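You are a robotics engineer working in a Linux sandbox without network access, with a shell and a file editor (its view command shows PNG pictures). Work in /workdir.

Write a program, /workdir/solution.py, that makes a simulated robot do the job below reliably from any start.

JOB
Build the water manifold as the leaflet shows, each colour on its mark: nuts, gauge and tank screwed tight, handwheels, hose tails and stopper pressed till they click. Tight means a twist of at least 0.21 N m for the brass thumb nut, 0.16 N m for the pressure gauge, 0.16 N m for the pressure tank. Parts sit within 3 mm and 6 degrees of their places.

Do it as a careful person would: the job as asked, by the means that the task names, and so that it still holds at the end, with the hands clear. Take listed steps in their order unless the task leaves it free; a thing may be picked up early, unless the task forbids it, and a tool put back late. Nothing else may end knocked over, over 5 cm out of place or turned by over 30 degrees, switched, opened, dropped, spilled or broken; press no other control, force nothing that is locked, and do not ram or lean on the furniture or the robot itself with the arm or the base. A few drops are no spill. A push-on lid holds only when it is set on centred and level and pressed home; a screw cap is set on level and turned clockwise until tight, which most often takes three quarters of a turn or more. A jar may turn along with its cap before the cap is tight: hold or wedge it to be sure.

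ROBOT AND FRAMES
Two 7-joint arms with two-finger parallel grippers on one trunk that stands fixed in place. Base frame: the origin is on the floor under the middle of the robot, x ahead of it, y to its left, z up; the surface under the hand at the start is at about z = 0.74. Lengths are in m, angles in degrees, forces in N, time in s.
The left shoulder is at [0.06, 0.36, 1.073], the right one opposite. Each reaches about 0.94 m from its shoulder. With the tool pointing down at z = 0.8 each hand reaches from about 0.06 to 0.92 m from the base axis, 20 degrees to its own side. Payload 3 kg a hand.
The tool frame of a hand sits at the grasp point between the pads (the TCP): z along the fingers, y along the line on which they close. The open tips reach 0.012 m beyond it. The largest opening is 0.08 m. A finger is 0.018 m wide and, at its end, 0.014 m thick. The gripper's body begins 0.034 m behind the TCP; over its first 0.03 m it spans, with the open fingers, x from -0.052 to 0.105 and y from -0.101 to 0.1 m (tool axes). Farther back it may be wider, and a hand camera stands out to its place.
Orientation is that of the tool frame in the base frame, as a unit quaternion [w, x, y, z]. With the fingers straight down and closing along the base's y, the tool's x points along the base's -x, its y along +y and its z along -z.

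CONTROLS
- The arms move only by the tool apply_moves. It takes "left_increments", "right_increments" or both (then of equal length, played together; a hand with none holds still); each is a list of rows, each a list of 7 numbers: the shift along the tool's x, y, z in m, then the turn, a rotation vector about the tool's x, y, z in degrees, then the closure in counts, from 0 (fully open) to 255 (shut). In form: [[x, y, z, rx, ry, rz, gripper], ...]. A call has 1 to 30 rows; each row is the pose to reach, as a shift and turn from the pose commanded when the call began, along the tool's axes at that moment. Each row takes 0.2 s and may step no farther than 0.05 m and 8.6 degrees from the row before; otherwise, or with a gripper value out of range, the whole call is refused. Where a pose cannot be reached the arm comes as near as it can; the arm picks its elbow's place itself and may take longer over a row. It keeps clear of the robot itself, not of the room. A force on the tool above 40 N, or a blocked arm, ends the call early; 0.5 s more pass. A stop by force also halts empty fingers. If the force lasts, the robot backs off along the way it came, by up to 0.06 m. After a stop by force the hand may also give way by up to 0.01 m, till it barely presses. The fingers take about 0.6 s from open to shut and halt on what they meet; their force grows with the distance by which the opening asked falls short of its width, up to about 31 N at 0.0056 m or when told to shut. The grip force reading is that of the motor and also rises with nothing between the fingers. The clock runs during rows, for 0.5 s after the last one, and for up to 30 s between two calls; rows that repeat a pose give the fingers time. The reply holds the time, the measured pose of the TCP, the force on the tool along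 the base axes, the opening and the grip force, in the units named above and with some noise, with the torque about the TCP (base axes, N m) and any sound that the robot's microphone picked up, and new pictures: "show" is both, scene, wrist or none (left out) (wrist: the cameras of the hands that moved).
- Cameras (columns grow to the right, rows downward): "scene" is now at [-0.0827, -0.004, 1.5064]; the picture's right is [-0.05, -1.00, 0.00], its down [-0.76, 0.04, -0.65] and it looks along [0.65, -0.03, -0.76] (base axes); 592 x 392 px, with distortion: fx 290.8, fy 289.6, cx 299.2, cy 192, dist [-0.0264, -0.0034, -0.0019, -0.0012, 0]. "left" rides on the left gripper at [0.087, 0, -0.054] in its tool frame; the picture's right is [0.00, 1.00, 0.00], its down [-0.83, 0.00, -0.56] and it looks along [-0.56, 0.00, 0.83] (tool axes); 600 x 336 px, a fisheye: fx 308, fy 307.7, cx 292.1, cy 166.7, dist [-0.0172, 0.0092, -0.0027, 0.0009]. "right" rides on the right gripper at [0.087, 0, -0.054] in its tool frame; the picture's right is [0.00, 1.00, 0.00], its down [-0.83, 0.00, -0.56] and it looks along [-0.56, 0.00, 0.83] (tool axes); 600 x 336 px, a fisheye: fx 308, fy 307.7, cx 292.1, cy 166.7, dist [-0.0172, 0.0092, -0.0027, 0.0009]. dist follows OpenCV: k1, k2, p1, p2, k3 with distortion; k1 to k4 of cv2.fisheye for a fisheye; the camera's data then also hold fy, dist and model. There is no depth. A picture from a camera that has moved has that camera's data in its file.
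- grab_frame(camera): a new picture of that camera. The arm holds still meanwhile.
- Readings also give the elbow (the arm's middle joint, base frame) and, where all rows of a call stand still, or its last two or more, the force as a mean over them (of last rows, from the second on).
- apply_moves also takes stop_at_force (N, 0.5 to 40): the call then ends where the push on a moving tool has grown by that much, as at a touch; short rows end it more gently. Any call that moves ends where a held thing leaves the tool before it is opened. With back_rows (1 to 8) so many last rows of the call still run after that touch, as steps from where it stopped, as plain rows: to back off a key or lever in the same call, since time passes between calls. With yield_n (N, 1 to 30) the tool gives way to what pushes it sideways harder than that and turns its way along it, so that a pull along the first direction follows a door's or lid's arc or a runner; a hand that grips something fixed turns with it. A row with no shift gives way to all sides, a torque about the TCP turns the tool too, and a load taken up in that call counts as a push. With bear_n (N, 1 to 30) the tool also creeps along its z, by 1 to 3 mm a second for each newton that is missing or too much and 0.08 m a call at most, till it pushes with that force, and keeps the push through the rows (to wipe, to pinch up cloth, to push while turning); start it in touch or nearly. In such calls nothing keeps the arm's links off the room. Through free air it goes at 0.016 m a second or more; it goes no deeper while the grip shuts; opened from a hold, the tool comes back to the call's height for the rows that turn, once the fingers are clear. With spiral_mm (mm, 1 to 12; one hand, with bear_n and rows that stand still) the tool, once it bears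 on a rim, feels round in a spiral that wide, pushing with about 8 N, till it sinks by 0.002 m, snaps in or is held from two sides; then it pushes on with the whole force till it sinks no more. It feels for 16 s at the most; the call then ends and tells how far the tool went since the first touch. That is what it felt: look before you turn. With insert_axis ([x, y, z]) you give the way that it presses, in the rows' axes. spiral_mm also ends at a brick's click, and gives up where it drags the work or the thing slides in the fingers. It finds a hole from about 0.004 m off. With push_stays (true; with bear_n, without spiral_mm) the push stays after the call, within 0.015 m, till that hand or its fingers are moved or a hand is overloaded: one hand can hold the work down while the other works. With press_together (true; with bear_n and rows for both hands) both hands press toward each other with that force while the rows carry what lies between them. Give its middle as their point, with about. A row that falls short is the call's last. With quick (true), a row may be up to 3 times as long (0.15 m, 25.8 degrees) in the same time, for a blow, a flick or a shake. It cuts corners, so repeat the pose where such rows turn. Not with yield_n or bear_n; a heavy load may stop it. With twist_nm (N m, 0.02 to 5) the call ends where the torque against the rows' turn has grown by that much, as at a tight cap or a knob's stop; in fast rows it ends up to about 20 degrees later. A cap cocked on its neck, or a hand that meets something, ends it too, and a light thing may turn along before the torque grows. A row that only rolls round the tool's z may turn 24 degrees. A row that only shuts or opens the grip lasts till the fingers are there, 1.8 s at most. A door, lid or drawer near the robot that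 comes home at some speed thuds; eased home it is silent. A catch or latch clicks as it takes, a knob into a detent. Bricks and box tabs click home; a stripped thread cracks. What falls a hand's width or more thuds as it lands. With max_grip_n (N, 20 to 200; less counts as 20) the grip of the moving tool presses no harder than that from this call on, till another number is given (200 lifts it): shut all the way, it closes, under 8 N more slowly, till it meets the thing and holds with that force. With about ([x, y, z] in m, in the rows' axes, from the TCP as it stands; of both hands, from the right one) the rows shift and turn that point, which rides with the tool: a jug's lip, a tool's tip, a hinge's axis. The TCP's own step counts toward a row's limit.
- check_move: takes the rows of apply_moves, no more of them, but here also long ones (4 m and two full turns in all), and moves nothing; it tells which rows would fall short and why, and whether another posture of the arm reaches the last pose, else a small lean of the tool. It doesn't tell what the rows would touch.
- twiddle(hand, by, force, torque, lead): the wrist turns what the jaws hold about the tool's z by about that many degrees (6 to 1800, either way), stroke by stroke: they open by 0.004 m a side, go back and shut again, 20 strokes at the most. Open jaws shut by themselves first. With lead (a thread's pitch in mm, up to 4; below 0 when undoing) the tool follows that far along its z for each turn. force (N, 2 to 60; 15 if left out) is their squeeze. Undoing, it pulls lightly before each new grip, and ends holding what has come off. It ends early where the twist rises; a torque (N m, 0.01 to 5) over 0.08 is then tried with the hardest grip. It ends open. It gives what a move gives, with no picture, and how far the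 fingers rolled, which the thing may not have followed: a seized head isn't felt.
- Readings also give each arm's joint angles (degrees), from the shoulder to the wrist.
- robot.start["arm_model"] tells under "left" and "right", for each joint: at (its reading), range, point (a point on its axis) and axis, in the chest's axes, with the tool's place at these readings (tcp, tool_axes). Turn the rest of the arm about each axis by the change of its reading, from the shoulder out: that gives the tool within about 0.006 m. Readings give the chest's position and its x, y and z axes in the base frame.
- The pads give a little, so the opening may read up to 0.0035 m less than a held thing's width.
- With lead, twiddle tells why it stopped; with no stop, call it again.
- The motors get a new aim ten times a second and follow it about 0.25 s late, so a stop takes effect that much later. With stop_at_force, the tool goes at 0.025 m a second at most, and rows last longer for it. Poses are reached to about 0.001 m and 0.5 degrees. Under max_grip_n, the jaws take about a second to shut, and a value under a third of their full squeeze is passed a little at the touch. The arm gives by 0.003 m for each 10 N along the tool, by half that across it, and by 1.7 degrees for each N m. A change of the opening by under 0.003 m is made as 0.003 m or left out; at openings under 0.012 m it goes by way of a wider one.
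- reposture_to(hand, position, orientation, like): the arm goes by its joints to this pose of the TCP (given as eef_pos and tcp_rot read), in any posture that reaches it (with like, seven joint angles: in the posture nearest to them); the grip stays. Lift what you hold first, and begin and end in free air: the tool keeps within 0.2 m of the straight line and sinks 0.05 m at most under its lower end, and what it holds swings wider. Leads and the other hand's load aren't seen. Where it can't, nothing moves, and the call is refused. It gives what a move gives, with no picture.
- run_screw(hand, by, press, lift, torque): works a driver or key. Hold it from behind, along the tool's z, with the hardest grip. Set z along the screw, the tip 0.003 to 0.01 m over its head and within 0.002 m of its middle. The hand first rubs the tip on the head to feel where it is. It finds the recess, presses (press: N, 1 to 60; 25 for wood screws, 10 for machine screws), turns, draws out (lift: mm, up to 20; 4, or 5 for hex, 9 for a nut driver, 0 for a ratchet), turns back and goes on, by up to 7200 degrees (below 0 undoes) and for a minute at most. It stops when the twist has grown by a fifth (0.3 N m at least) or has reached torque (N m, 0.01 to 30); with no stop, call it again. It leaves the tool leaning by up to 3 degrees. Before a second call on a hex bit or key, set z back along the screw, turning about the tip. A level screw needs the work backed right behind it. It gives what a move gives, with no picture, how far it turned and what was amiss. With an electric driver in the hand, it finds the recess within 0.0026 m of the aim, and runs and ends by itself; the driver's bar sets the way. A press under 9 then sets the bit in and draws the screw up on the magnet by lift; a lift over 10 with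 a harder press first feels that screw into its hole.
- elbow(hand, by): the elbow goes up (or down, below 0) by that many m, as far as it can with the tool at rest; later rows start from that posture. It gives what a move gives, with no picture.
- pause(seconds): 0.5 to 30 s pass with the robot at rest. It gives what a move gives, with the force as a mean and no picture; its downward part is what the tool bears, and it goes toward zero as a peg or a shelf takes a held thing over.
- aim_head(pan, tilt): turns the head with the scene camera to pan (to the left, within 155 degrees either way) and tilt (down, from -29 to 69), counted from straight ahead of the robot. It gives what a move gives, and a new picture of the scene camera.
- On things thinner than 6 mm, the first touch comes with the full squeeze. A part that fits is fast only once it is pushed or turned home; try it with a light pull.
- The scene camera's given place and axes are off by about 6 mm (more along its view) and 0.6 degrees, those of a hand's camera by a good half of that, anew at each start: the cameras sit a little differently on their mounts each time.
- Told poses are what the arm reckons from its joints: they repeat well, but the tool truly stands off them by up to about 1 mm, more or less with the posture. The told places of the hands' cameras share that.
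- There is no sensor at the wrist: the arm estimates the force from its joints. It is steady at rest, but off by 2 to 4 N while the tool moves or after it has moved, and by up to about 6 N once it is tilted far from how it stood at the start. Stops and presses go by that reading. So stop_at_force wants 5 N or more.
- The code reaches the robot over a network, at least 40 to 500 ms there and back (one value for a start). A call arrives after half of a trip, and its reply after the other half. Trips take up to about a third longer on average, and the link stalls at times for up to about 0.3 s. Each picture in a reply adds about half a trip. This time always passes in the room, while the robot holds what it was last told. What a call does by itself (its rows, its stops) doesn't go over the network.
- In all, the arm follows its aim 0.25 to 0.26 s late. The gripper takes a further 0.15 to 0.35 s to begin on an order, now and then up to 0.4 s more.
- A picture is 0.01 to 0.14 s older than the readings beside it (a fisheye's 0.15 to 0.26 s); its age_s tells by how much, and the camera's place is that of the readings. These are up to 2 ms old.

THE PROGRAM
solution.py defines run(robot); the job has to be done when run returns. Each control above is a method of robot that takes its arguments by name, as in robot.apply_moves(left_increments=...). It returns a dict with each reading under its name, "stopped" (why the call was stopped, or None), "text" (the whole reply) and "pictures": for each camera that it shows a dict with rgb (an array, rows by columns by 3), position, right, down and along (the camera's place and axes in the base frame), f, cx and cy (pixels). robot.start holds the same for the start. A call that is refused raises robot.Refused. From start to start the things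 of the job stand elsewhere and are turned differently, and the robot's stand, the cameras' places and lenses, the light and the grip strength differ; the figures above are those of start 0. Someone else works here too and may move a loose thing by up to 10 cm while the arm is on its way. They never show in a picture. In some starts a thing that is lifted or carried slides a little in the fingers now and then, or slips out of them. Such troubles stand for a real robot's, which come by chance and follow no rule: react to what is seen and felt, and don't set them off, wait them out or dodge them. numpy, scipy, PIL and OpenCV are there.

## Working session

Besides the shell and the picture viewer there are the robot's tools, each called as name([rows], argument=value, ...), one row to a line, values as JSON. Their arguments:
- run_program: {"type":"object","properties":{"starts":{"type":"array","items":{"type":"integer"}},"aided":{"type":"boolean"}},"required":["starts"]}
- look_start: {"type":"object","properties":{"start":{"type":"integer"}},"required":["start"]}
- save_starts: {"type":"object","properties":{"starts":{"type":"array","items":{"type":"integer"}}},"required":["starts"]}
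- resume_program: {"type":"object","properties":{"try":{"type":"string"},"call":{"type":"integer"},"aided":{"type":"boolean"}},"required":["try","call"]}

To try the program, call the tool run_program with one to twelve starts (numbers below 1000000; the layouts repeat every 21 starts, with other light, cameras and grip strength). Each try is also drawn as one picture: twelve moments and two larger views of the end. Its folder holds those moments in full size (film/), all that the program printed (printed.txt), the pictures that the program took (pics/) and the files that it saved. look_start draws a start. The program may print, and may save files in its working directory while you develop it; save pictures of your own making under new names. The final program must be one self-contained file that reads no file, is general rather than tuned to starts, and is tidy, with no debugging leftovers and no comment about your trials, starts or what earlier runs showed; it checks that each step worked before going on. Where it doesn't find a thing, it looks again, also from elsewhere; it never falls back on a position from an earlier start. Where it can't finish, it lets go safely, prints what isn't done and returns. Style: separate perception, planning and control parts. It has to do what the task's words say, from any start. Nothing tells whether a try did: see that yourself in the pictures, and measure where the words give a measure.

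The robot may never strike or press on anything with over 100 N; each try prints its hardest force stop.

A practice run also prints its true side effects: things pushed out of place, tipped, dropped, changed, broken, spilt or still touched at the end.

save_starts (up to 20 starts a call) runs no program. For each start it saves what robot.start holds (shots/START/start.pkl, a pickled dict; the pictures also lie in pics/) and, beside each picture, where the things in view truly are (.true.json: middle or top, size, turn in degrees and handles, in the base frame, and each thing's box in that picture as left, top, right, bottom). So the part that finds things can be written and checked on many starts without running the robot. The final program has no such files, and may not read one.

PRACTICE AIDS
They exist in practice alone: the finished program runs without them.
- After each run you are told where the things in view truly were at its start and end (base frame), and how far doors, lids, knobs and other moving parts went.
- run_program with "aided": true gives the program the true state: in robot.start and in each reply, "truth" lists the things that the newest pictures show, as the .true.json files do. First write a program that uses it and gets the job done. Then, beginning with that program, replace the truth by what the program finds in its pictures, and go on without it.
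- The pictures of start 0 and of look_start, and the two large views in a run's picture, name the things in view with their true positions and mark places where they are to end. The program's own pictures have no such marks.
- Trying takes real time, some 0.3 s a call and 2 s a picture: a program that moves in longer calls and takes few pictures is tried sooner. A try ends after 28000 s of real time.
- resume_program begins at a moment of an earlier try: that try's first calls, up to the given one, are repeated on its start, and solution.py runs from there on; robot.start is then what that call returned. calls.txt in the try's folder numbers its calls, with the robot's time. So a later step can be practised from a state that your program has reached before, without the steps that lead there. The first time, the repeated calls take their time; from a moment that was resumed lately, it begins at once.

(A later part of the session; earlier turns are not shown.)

run_program(starts=[151,153,155,156,159,163], aided=true)

```text
start 151: the program ran to its end; ended at 1351 s after 618 calls; force stops 0; side effects: none; picture: runs/033_start151/film.png
truly, at the start (base frame, m): manifold block middle [0.605, -0.11, 0.789], turned -90.0 degrees; valve cartridge middle [0.793, -0.495, 0.755], turned 86.0 degrees; valve cartridge middle [0.747, -0.425, 0.779], turned 167.0 degrees; valve cartridge middle [0.522, 0.285, 0.779], turned 89.0 degrees; valve cartridge middle [0.633, 0.108, 0.779], turned -141.0 degrees; keeper plate middle [0.475, -0.11, 0.759], turned -90.0 degrees; valve handwheel middle [0.418, -0.411, 0.753], turned 44.0 degrees; hose tail middle [0.69, -0.43, 0.759], turned -168.0 degrees; valve handwheel middle [0.499, -0.45, 0.756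], turned -145.0 degrees; hose tail middle [0.503, -0.306, 0.759], turned 179.0 degrees; valve handwheel middle [0.449, 0.284, 0.756], turned 72.0 degrees; hose tail middle [0.412, 0.027, 0.75], turned 88.0 degrees; valve handwheel middle [0.474, 0.089, 0.756], turned -6.0 degrees; blanking stopper middle [0.57, 0.292, 0.758], turned -176.0 degrees; brass thumb nut middle [0.625, 0.183, 0.757], turned -93.0 degrees; brass thumb nut middle [0.597, -0.491, 0.757], turned -130.0 degrees
truly, at the end (base frame, m): manifold block middle [0.604, -0.111, 0.789], turned -90.0 degrees; valve cartridge middle [0.577, -0.085, 0.805], turned 132.0 degrees; valve cartridge middle [0.576, -0.034, 0.805], turned -154.0 degrees; valve cartridge middle [0.577, -0.189, 0.805], turned 29.0 degrees; valve cartridge middle [0.577, -0.136, 0.805], turned -167.0 degrees; keeper plate middle [0.577, -0.111, 0.809], turned -89.0 degrees; valve handwheel middle [0.418, -0.411, 0.753], turned 43.0 degrees; hose tail middle [0.636, -0.085, 0.806], turned 176.0 degrees; valve handwheel middle [0.499, -0.451, 0.756], turned -145.0 degrees; hose tail middle [0.636, -0.033, 0.806], turned -169.0 degrees; valve handwheel middle [0.449, 0.283, 0.756], turned 72.0 degrees; hose tail middle [0.636, -0.137, 0.806], turned -83.0 degrees; valve handwheel middle [0.474, 0.088, 0.756], turned -6.0 degrees; blanking stopper middle [0.636, -0.183, 0.808], turned 158.0 degrees; brass thumb nut middle [0.575, 0.023, 0.82], turned 169.0 degrees; brass thumb nut middle [0.577, -0.245, 0.82], turned -44.0 degrees
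Stopped: the bench does not show what is needed.
Not done: blanking stopper at +78 mm along the block; blue handwheel at -78 mm along the block; blue handwheel at -26 mm along the block; red handwheel at +26 mm along the block; red handwheel at +78 mm along the block; pressure gauge at -134 mm along the block; pressure tank at +134 mm along the block.

start 153: the program ran to its end; ended at 1763 s after 715 calls; force stops 0; side effects: wm outlet3 on the floor; picture: runs/033_start153/film.png
truly, at the start (base frame, m): manifold block middle [0.624, -0.086, 0.789], turned 83.0 degrees; valve cartridge middle [0.733, -0.466, 0.779], turned -117.0 degrees; valve cartridge middle [0.412, -0.513, 0.77], turned -180.0 degrees; valve cartridge middle [0.613, 0.36, 0.756], turned -121.0 degrees; valve cartridge middle [0.442, 0.251, 0.779], turned -164.0 degrees; keeper plate middle [0.475, -0.11, 0.759], turned -90.0 degrees; valve handwheel middle [0.467, -0.467, 0.756], turned -26.0 degrees; hose tail middle [0.584, -0.504, 0.759], turned 89.0 degrees; valve handwheel middle [0.514, -0.323, 0.756], turned -112.0 degrees; hose tail middle [0.439, -0.289, 0.76], turned 35.0 degrees; valve handwheel middle [0.522, 0.187, 0.756], turned -113.0 degrees; hose tail middle [0.612, 0.142, 0.78], turned 16.0 degrees; valve handwheel middle [0.529, 0.27, 0.756], turned 132.0 degrees; blanking stopper middle [0.648, 0.233, 0.758], turned 146.0 degrees; brass thumb nut middle [0.726, 0.213, 0.757], turned 26.0 degrees; brass thumb nut middle [0.732, -0.538, 0.752], turned 69.0 degrees
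truly, at the end (base frame, m): manifold block middle [0.623, -0.086, 0.789], turned 83.0 degrees; valve cartridge middle [0.649, -0.115, 0.805], turned 177.0 degrees; valve cartridge middle [0.641, -0.167, 0.805], turned -133.0 degrees; valve cartridge middle [0.661, -0.012, 0.805], turned 142.0 degrees; valve cartridge middle [0.655, -0.063, 0.805], turned -174.0 degrees; keeper plate middle [0.651, -0.089, 0.809], turned -97.0 degrees; valve handwheel middle [0.467, -0.467, 0.756], turned -26.0 degrees; hose tail middle [0.577, -0.117, 0.821], turned -177.0 degrees; valve handwheel middle [0.514, -0.323, 0.756], turned -112.0 degrees; hose tail middle [0.582, -0.16, 0.806], turned -152.0 degrees; valve handwheel middle [0.522, 0.187, 0.756], turned -113.0 degrees; hose tail middle [0.595, -0.056, 0.806], turned -4.0 degrees; valve handwheel middle [0.529, 0.27, 0.756], turned 132.0 degrees; brass thumb nut middle [0.634, -0.223, 0.82], turned -146.0 degrees; brass thumb nut middle [0.668, 0.043, 0.82], turned 52.0 degrees; pressure gauge middle [0.765, 0.02, 0.765], turned -80.0 degrees
Stopped: the bench does not show what is needed.
Not done: blanking stopper at +78 mm along the block; blue handwheel at -78 mm along the block; blue handwheel at -26 mm along the block; red handwheel at +26 mm along the block; red handwheel at +78 mm along the block; pressure gauge at -134 mm along the block; pressure tank at +134 mm along the block.

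start 155: the program ran to its end; ended at 1575 s after 713 calls; force stops 0; side effects: none; picture: runs/033_start155/film.png
truly, at the start (base frame, m): manifold block middle [0.455, -0.01, 0.789], turned -90.0 degrees; valve cartridge middle [0.357, -0.372, 0.779], turned -179.0 degrees; valve cartridge middle [0.296, -0.319, 0.779], turned -128.0 degrees; valve cartridge middle [0.564, 0.369, 0.779], turned -73.0 degrees; valve cartridge middle [0.603, 0.316, 0.779], turned -46.0 degrees; keeper plate middle [0.325, -0.01, 0.759], turned -90.0 degrees; valve handwheel middle [0.395, -0.231, 0.756], turned 5.0 degrees; hose tail middle [0.376, -0.426, 0.759], turned -75.0 degrees; valve handwheel middle [0.609, -0.433, 0.753], turned -5.0 degrees; hose tail middle [0.458, -0.45, 0.75], turned -91.0 degrees; valve handwheel middle [0.419, 0.298, 0.756], turned 133.0 degrees; hose tail middle [0.337, 0.254, 0.759], turned 176.0 degrees; valve handwheel middle [0.351, 0.418, 0.753], turned 23.0 degrees; blanking stopper middle [0.305, 0.352, 0.758], turned 179.0 degrees; brass thumb nut middle [0.432, 0.376, 0.757], turned -1.0 degrees; brass thumb nut middle [0.533, -0.398, 0.757], turned 42.0 degrees
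truly, at the end (base frame, m): manifold block middle [0.457, -0.013, 0.789], turned -90.0 degrees; valve cartridge middle [0.43, 0.013, 0.805], turned 167.0 degrees; valve cartridge middle [0.429, 0.065, 0.805], turned 125.0 degrees; keeper plate middle [0.429, -0.013, 0.809], turned -90.0 degrees; valve handwheel middle [0.429, 0.065, 0.835], turned -42.0 degrees; hose tail middle [0.489, 0.065, 0.806], turned 160.0 degrees; valve handwheel middle [0.43, 0.013, 0.835], turned 126.0 degrees; hose tail middle [0.489, 0.013, 0.806], turned -41.0 degrees; valve handwheel middle [0.43, -0.04, 0.835], turned 91.0 degrees; hose tail middle [0.489, -0.039, 0.806], turned 171.0 degrees; valve handwheel middle [0.43, -0.092, 0.835], turned -170.0 degrees; blanking stopper middle [0.489, -0.091, 0.794], turned 153.0 degrees; brass thumb nut middle [0.429, 0.121, 0.82], turned -36.0 degrees; brass thumb nut middle [0.429, -0.147, 0.82], turned 72.0 degrees; pressure gauge middle [0.489, 0.121, 0.812], turned -40.0 degrees; pressure tank middle [0.489, -0.147, 0.843], turned -33.0 degrees
The manifold is built.

start 156: the program ran to its end; ended at 1507 s after 664 calls; force stops 0; side effects: none; picture: runs/033_start156/film.png
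truly, at the start (base frame, m): manifold block middle [0.612, -0.176, 0.789], turned -89.0 degrees; valve cartridge middle [0.589, -0.501, 0.779], turned -106.0 degrees; valve cartridge middle [0.502, -0.591, 0.779], turned -138.0 degrees; valve cartridge middle [0.638, 0.098, 0.779], turned 106.0 degrees; valve cartridge middle [0.492, 0.145, 0.779], turned -176.0 degrees; keeper plate middle [0.482, -0.178, 0.759], turned -89.0 degrees; valve handwheel middle [0.446, -0.504, 0.756], turned -122.0 degrees; hose tail middle [0.465, -0.363, 0.759], turned -15.0 degrees; valve handwheel middle [0.755, -0.531, 0.756], turned 110.0 degrees; hose tail middle [0.644, -0.566, 0.759], turned -40.0 degrees; valve handwheel middle [0.74, 0.173, 0.756], turned -107.0 degrees; hose tail middle [0.573, 0.062, 0.759], turned 148.0 degrees; valve handwheel middle [0.764, 0.232, 0.753], turned -156.0 degrees; blanking stopper middle [0.715, 0.288, 0.749], turned -128.0 degrees; brass thumb nut middle [0.543, 0.274, 0.748], turned -53.0 degrees; brass thumb nut middle [0.572, -0.592, 0.757], turned 168.0 degrees
truly, at the end (base frame, m): manifold block middle [0.609, -0.177, 0.789], turned -89.0 degrees; valve cartridge middle [0.581, -0.099, 0.805], turned -65.0 degrees; valve cartridge middle [0.582, -0.151, 0.805], turned -73.0 degrees; keeper plate middle [0.582, -0.177, 0.809], turned -89.0 degrees; valve handwheel middle [0.582, -0.151, 0.835], turned -59.0 degrees; hose tail middle [0.641, -0.151, 0.806], turned -172.0 degrees; valve handwheel middle [0.581, -0.099, 0.835], turned 176.0 degrees; hose tail middle [0.64, -0.099, 0.806], turned -155.0 degrees; valve handwheel middle [0.582, -0.203, 0.835], turned -146.0 degrees; hose tail middle [0.641, -0.203, 0.806],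 turned 158.0 degrees; valve handwheel middle [0.583, -0.255, 0.835], turned -93.0 degrees; blanking stopper middle [0.642, -0.255, 0.794], turned 14.0 degrees; brass thumb nut middle [0.58, -0.043, 0.82], turned -160.0 degrees; brass thumb nut middle [0.583, -0.311, 0.82], turned 130.0 degrees; pressure gauge middle [0.64, -0.043, 0.812], turned -121.0 degrees; pressure tank middle [0.643, -0.311, 0.843], turned -56.0 degrees
The manifold is built.

start 159: the program ran to its end; ended at 1465 s after 633 calls; force stops 0; side effects: none; picture: runs/033_start159/film.png
truly, at the start (base frame, m): manifold block middle [0.505, -0.01, 0.789], turned -90.0 degrees; valve cartridge middle [0.522, -0.407, 0.779], turned 25.0 degrees; valve cartridge middle [0.545, -0.309, 0.779], turned 148.0 degrees; valve cartridge middle [0.47, 0.366, 0.779], turned -66.0 degrees; valve cartridge middle [0.594, 0.312, 0.779], turned 98.0 degrees; keeper plate middle [0.375, -0.01, 0.759], turned -90.0 degrees; valve handwheel middle [0.316, -0.287, 0.752], turned -76.0 degrees; hose tail middle [0.36, -0.4, 0.759], turned 51.0 degrees; valve handwheel middle [0.441, -0.315, 0.756], turned 7.0 degrees; hose tail middle [0.422, -0.42, 0.759], turned 28.0 degrees; valve handwheel middle [0.314, 0.086, 0.752], turned -132.0 degrees; hose tail middle [0.407, 0.249, 0.759], turned -48.0 degrees; valve handwheel middle [0.43, 0.421, 0.752], turned 91.0 degrees; blanking stopper middle [0.473, 0.251, 0.758], turned 175.0 degrees; brass thumb nut middle [0.52, 0.365, 0.757], turned -84.0 degrees; brass thumb nut middle [0.459, -0.242, 0.757], turned 92.0 degrees
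truly, at the end (base frame, m): manifold block middle [0.505, -0.008, 0.789], turned -90.0 degrees; valve cartridge middle [0.478, 0.018, 0.805], turned 88.0 degrees; keeper plate middle [0.477, -0.008, 0.809], turned -90.0 degrees; valve handwheel middle [0.478, 0.018, 0.835], turned 29.0 degrees; hose tail middle [0.537, 0.018, 0.806], turned -150.0 degrees; valve handwheel middle [0.478, 0.07, 0.835], turned 72.0 degrees; hose tail middle [0.537, 0.07, 0.806], turned -168.0 degrees; valve handwheel middle [0.477, -0.035, 0.835], turned -29.0 degrees; hose tail middle [0.537, -0.034, 0.806], turned 173.0 degrees; valve handwheel middle [0.477, -0.086, 0.835], turned -54.0 degrees; blanking stopper middle [0.537, -0.086, 0.794], turned 132.0 degrees; brass thumb nut middle [0.477, 0.126, 0.82], turned 161.0 degrees; brass thumb nut middle [0.477, -0.142, 0.82], turned 150.0 degrees; pressure gauge middle [0.537, 0.126, 0.812], turned -72.0 degrees; pressure tank middle [0.537, -0.142, 0.843], turned 31.0 degrees
The manifold is built.

start 163: the program ran to its end; ended at 1516 s after 744 calls; force stops 0; side effects: none; picture: runs/033_start163/film.png
truly, at the start (base frame, m): manifold block middle [0.442, -0.024, 0.789], turned -90.0 degrees; valve cartridge middle [0.577, -0.495, 0.756], turned -88.0 degrees; valve cartridge middle [0.29, -0.219, 0.779], turned -32.0 degrees; valve cartridge middle [0.651, 0.316, 0.755], turned 85.0 degrees; valve cartridge middle [0.55, 0.373, 0.779], turned -16.0 degrees; keeper plate middle [0.312, -0.024, 0.759], turned -90.0 degrees; valve handwheel middle [0.502, -0.451, 0.753], turned 141.0 degrees; hose tail middle [0.483, -0.291, 0.759], turned -15.0 degrees; valve handwheel middle [0.461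, -0.242, 0.756], turned -21.0 degrees; hose tail middle [0.464, -0.392, 0.759], turned -91.0 degrees; valve handwheel middle [0.328, 0.183, 0.756], turned 167.0 degrees; hose tail middle [0.272, 0.165, 0.76], turned -141.0 degrees; valve handwheel middle [0.336, 0.278, 0.756], turned -164.0 degrees; blanking stopper middle [0.277, 0.362, 0.758], turned -90.0 degrees; brass thumb nut middle [0.478, 0.352, 0.757], turned 100.0 degrees; brass thumb nut middle [0.311, -0.412, 0.757], turned -158.0 degrees
truly, at the end (base frame, m): manifold block middle [0.441, -0.028, 0.789], turned -89.0 degrees; valve cartridge middle [0.413, -0.002, 0.805], turned -151.0 degrees; keeper plate middle [0.414, -0.027, 0.809], turned -90.0 degrees; valve handwheel middle [0.413, -0.002, 0.835], turned -4.0 degrees; hose tail middle [0.473, 0.05, 0.806], turned -144.0 degrees; valve handwheel middle [0.413, 0.049, 0.835], turned 21.0 degrees; hose tail middle [0.473, -0.002, 0.806], turned -167.0 degrees; valve handwheel middle [0.414, -0.055, 0.835], turned 85.0 degrees; hose tail middle [0.474, -0.054, 0.806], turned 160.0 degrees; valve handwheel middle [0.415, -0.106, 0.835], turned 162.0 degrees; blanking stopper middle [0.474, -0.106, 0.794], turned 119.0 degrees; brass thumb nut middle [0.412, 0.106, 0.82], turned 89.0 degrees; brass thumb nut middle [0.415, -0.162, 0.82], turned -172.0 degrees; pressure gauge middle [0.472, 0.106, 0.812], turned 8.0 degrees; pressure tank middle [0.475, -0.162, 0.843], turned 152.0 degrees
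The manifold is built.
```

```bash
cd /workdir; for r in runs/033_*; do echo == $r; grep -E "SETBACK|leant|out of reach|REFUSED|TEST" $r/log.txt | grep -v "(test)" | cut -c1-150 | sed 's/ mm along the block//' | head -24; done
```

```text
== runs/033_start151
 134   248 TEST DOUBT keeper plate at +0
 170   311 TEST FALL IN thumb nut at -134
 312   680 TEST OTHER blue hose tail
 314   684 SETBACK the blue hose tail slipped out of the hand
 389   856 TEST FALL IN red hose tail at +26
 398   877 SETBACK the red hose tail does not show where it was
 409   905 SETBACK the red hose tail does not show where it was
 420   935 SETBACK the red hose tail does not show where it was
 471  1071 TEST FALL IN blanking stopper at +78
 558  1214    > apply_moves {}  ['left hand out of reach, approached as far as the arm can: row 11 (row 11: the arm is stretched; short by 0.003 m and
== runs/033_start153
  57   127 SETBACK the blue cartridge slipped out of the hand
 142   318 TEST FALL IN red cartridge at +78
 208   464 TEST DOUBT keeper plate at +0
 402  1035 TEST FALL IN blue hose tail at -26
 453  1154 SETBACK the blue hose tail does not show where it was
 560  1393 TEST OTHER blanking stopper
 562  1398 SETBACK the blanking stopper slipped out of the hand
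 662  1639 SETBACK the blanking stopper does not show where it was
== runs/033_start155
  79   151 TEST FALL IN blue cartridge at -26
 128   237 TEST DOUBT keeper plate at +0
 159   291 SETBACK the red handwheel has moved
 270   593 SETBACK the fingers missed the blue hose tail
 498  1093 TEST DOUBT blue handwheel at -78
 669  1466 TEST DOUBT pressure tank at +134
== runs/033_start156
  35    47 SETBACK in looking the arm cannot get there
 107   207 TEST FALL IN red cartridge at +78
 250   571 TEST OTHER blue hose tail
 252   576 SETBACK the blue hose tail slipped out of the hand
 313   715 TEST DOUBT blue hose tail at -26
 552  1227 TEST DOUBT pressure gauge at -134
== runs/033_start159
  58   120 TEST DOUBT blue cartridge at -78
 198   433 SETBACK the fingers missed the thumb nut
 266   622 TEST OTHER blue hose tail
 268   626 SETBACK the blue hose tail slipped out of the hand
 344   799 TEST DOUBT blue hose tail at -26
 586  1347 TEST DOUBT pressure tank at +134
== runs/033_start163
  70   131 SETBACK the blue cartridge slipped out of the hand
  95   175 TEST OTHER blue cartridge
  97   178 SETBACK the blue cartridge slipped out of the hand
 125   236 SETBACK the fingers missed the blue cartridge
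 234   428 TEST FALL IN thumb nut at -134
 282   556 TEST DOUBT thumb nut at +134
 384   808 TEST DOUBT blue hose tail at -26
 483   991 TEST FALL IN blanking stopper at +78
 503  1029 TEST DOUBT blue handwheel at -78
 576  1158 TEST FALL IN red handwheel at +26
 632  1257 TEST DOUBT pressure gauge at -134
 683  1374 SETBACK the pressure tank slipped out of the hand
```

```bash
cd /workdir; ls runs | tail -20; wc -l dev/src/*; cat runs/033_start153/log.txt | tail -80
```

```text
030_start130
030_start131
031_start131
031_start136
031_start137
031_start139
031_start140
031_start141
032_start143
032_start144
032_start145
032_start147
032_start150
032_start154
033_start151
033_start153
033_start155
033_start156
033_start159
033_start163
    18 dev/src/00_head.py
   170 dev/src/10_geometry.py
   260 dev/src/20_shapes.py
   413 dev/src/30_views.py
   390 dev/src/40_scene.py
   617 dev/src/50_planning.py
   678 dev/src/60_control.py
  2546 total
 510  1257 board 0.66
 510  1257 leaflet 0.7
 510  1257 slot blue hose tail at -26 mm along the block ag 0.24 n 21 share 1.00 [0.08 0.03 6.51]
 510  1257 scene: pressure tank [ 815 -199  765] t89 y89 | pressure gauge [765  20 765] t0 y-163 | blue handwheel [ 467 -466  757] t0 y93 | blue handwheel [ 514 -322  757] t0 y-73 | red handwheel [523 188 757] t0 y70 | red hose tail [612 143 779] t0 y-117 | blanking stopper [648 233 758] t79 y13 | red handwheel [530 271 757] t0 y70 MISSING []
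 510  1257 aim L  (0.588 -0.107 0.849) spin -10 tilt 0 open 0 cost 7
 512  1289 block ag 0.88 n 281 [-0.15  0.47  0.16] -0.05
 512  1289 slot blue hose tail at -26 mm along the block ag 0.29 n 16 share 0.57 [-0.02  0.01 -7.11]
 514  1295 press from -1.4
 515  1299 press to -5.4 0
 516  1300 press to -5.5 0
 517  1301 ===== red hose tail at +26 mm along the block real 2418
 517  1301 aim L red hose tail t0 y-117 (0.612 0.143 0.803) spin 15 tilt 0 open 28 cost 3
 519  1305 confirm red hose tail ag 0.98 share 0.99 shift [0.08 0.01 0.  ]
 519  1305 pick L red hose tail t0 y-17 (0.612 0.142 0.803) spin 15 tilt 0 open 28 cost 2
 525  1317 aim L  (0.595 -0.055 0.831) spin -5 tilt 0 open 26 cost 2
 527  1320 load red hose tail firm 0.12 slid 0.12 ag 1.00 n 35 was [ 0.16 -0.   55.02] [-0. -0. -1.] is [-0.19  1.49 54.65] [-0.  0. -1.]
 527  1320 block ag 0.85 n 234 [ 0.38 -0.28  1.04] -0.0
 530  1325 height 4.0 entered -22.7 off [0.68 0.48]
 531  1330 height -24.1 entered -22.7 off [ 0.13 -0.61]
 531  1330 height -24.1 entered -22.7 off [ 0.13 -0.61]
 531  1330 height -24.1 entered -22.7 off [ 0.13 -0.61]
 532  1332 aim L  (0.595 -0.055 0.850) spin -10 tilt 0 open 0 cost 2
 534  1334 block ag 0.83 n 253 [-0.53 -0.16 -1.08] -0.01
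 534  1334 slot red hose tail at +26 mm along the block ag 0.32 n 18 share 1.00 [-0.04  0.   -6.38]
 536  1339 press from 1.3
 537  1344    > apply_moves {'stop_at_force': 34}  ['heard: snap']
 537  1344 press to 0.2 1
 538  1345 ===== blanking stopper at +78 mm along the block real 2504
 538  1345 aim L blanking stopper t79 y13 (0.640 0.232 0.766) spin 13 tilt 11 open 28 cost 37
 540  1352 confirm blanking stopper ag 0.97 share 0.96 shift [-0.15  0.03 -0.  ]
 540  1352 pick L blanking stopper t78 y13 (0.640 0.232 0.765) spin 13 tilt 12 open 28 cost 37
 545  1364 aim L  (0.500 0.000 0.950) spin -90 tilt 45 open 22 cost 3
 553  1379 load blanking stopper firm 0.40 slid 0.68 ag 0.73 n 51 was [12.57  0.    9.04] [-1.  0. -0.] is [15.02  1.6   7.03] [-1.    0.    0.01]
 559  1392    > apply_moves {}  ['heard: thud']
 560  1393    > apply_moves {}  ['heard: thud, thud, thud, thud']
 560  1393 TEST OTHER blanking stopper
 560  1393 aim R  (0.601 -0.004 0.817) spin -45 tilt 0 open 35 cost 1
 562  1398 SETBACK the blanking stopper slipped out of the hand
 569  1410 block ag 0.55 n 193 [ 0.33 -0.08  0.62] 0.03
 569  1410 scene: pressure tank [ 815 -199  765] t89 y89 | pressure gauge [765  20 765] t0 y-163 | blue handwheel [ 467 -466  757] t0 y93 | blue handwheel [ 514 -322  757] t0 y-73 | red handwheel [523 188 757] t0 y70 | red handwheel [530 271 757] t0 y70 MISSING ['blanking stopper']
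 575  1430 block 0.5
 613  1493 survey agreement 0.73 [ 0.62 -0.09  0.8 ] 82.62083164132582
 613  1493 board 0.63
 613  1493 leaflet 0.7
 613  1493 scene: pressure tank [ 815 -199  765] t91 y88 | pressure gauge [765  20 765] t0 y56 | blue handwheel [ 467 -466  757] t0 y-41 | blue handwheel [ 514 -322  757] t0 y-76 | red handwheel [529 270 759] t4 y97 | red handwheel [522 188 758] t0 y41 MISSING ['blanking stopper']
 619  1535 block 0.48
 648  1584    check: left hand would fall short: row 1 (row 1: the arm is stretched; short by 0.01 m and 0.0 degrees; no clear posture reaches the last pose from here; it does with the tool turned by [-10.0, -11.0, 4.0] degrees about the base axes)
 658  1600 survey agreement 0.76 [ 0.62 -0.09  0.8 ] 82.67698704468577
 658  1600 board 0.66
 658  1600 leaflet 0.69
 658  1600 scene: pressure tank [ 815 -198  765] t90 y88 | pressure gauge [765  20 765] t0 y-108 | blue handwheel [ 514 -322  757] t0 y-85 | red handwheel [522 188 757] t0 y59 | blue handwheel [ 467 -466  757] t0 y117 | blanking stopper [ 374 -520  749] t79 y171 | red handwheel [529 271 757] t0 y58 MISSING []
 658  1600 aim R blanking stopper t79 y171 (0.382 -0.522 0.757) spin 171 tilt 11 open 28 cost 42
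 662  1639 SETBACK the blanking stopper does not show where it was
 667  1648 block ag 0.00 n 0 [ 0.  0. -0.] 0.0
 667  1648 scene: pressure tank [ 815 -198  765] t90 y88 | pressure gauge [765  20 765] t0 y-108 | blue handwheel [ 514 -322  757] t0 y-85 | red handwheel [522 188 757] t0 y59 | blue handwheel [ 467 -466  757] t0 y117 | red handwheel [529 271 757] t0 y58 MISSING ['blanking stopper']
 675  1664 block 0.5
 713  1728 survey agreement 0.75 [ 0.62 -0.09  0.8 ] 82.67033571757389
 713  1728 board 0.64
 713  1728 leaflet 0.7
 713  1728 scene: pressure tank [ 815 -199  765] t92 y87 | pressure gauge [765  20 764] t0 y27 | blue handwheel [ 467 -467  757] t0 y42 | blue handwheel [ 514 -322  757] t0 y-56 | red handwheel [522 188 757] t0 y56 | red handwheel [529 271 758] t2 y60 MISSING ['blanking stopper']
 713  1728 Traceback (most recent call last):
  File "solution.py", line 2540, in run
    assembler.build()
    ~~~~~~~~~~~~~~~^^
  File "solution.py", line 2100, in build
    self.install(slot)
    ~~~~~~~~~~~~^^^^^^
  File "solution.py", line 2108, in install
    self.advance(slot)
    ~~~~~~~~~~~~^^^^^^
  File "solution.py", line 2121, in advance
    return self.fetch(slot.kind)
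           ~~~~~~~~~~^^^^^^^^^^^
  File "solution.py", line 2271, in fetch
    return self.push(*nudge) if nudge else self.survey()
                                           ~~~~~~~~~~~^^
  File "solution.py", line 2216, in survey
    raise Unfinished("the bench does not show what is needed")
<run_path>.Unfinished: the bench does not show what is needed
```

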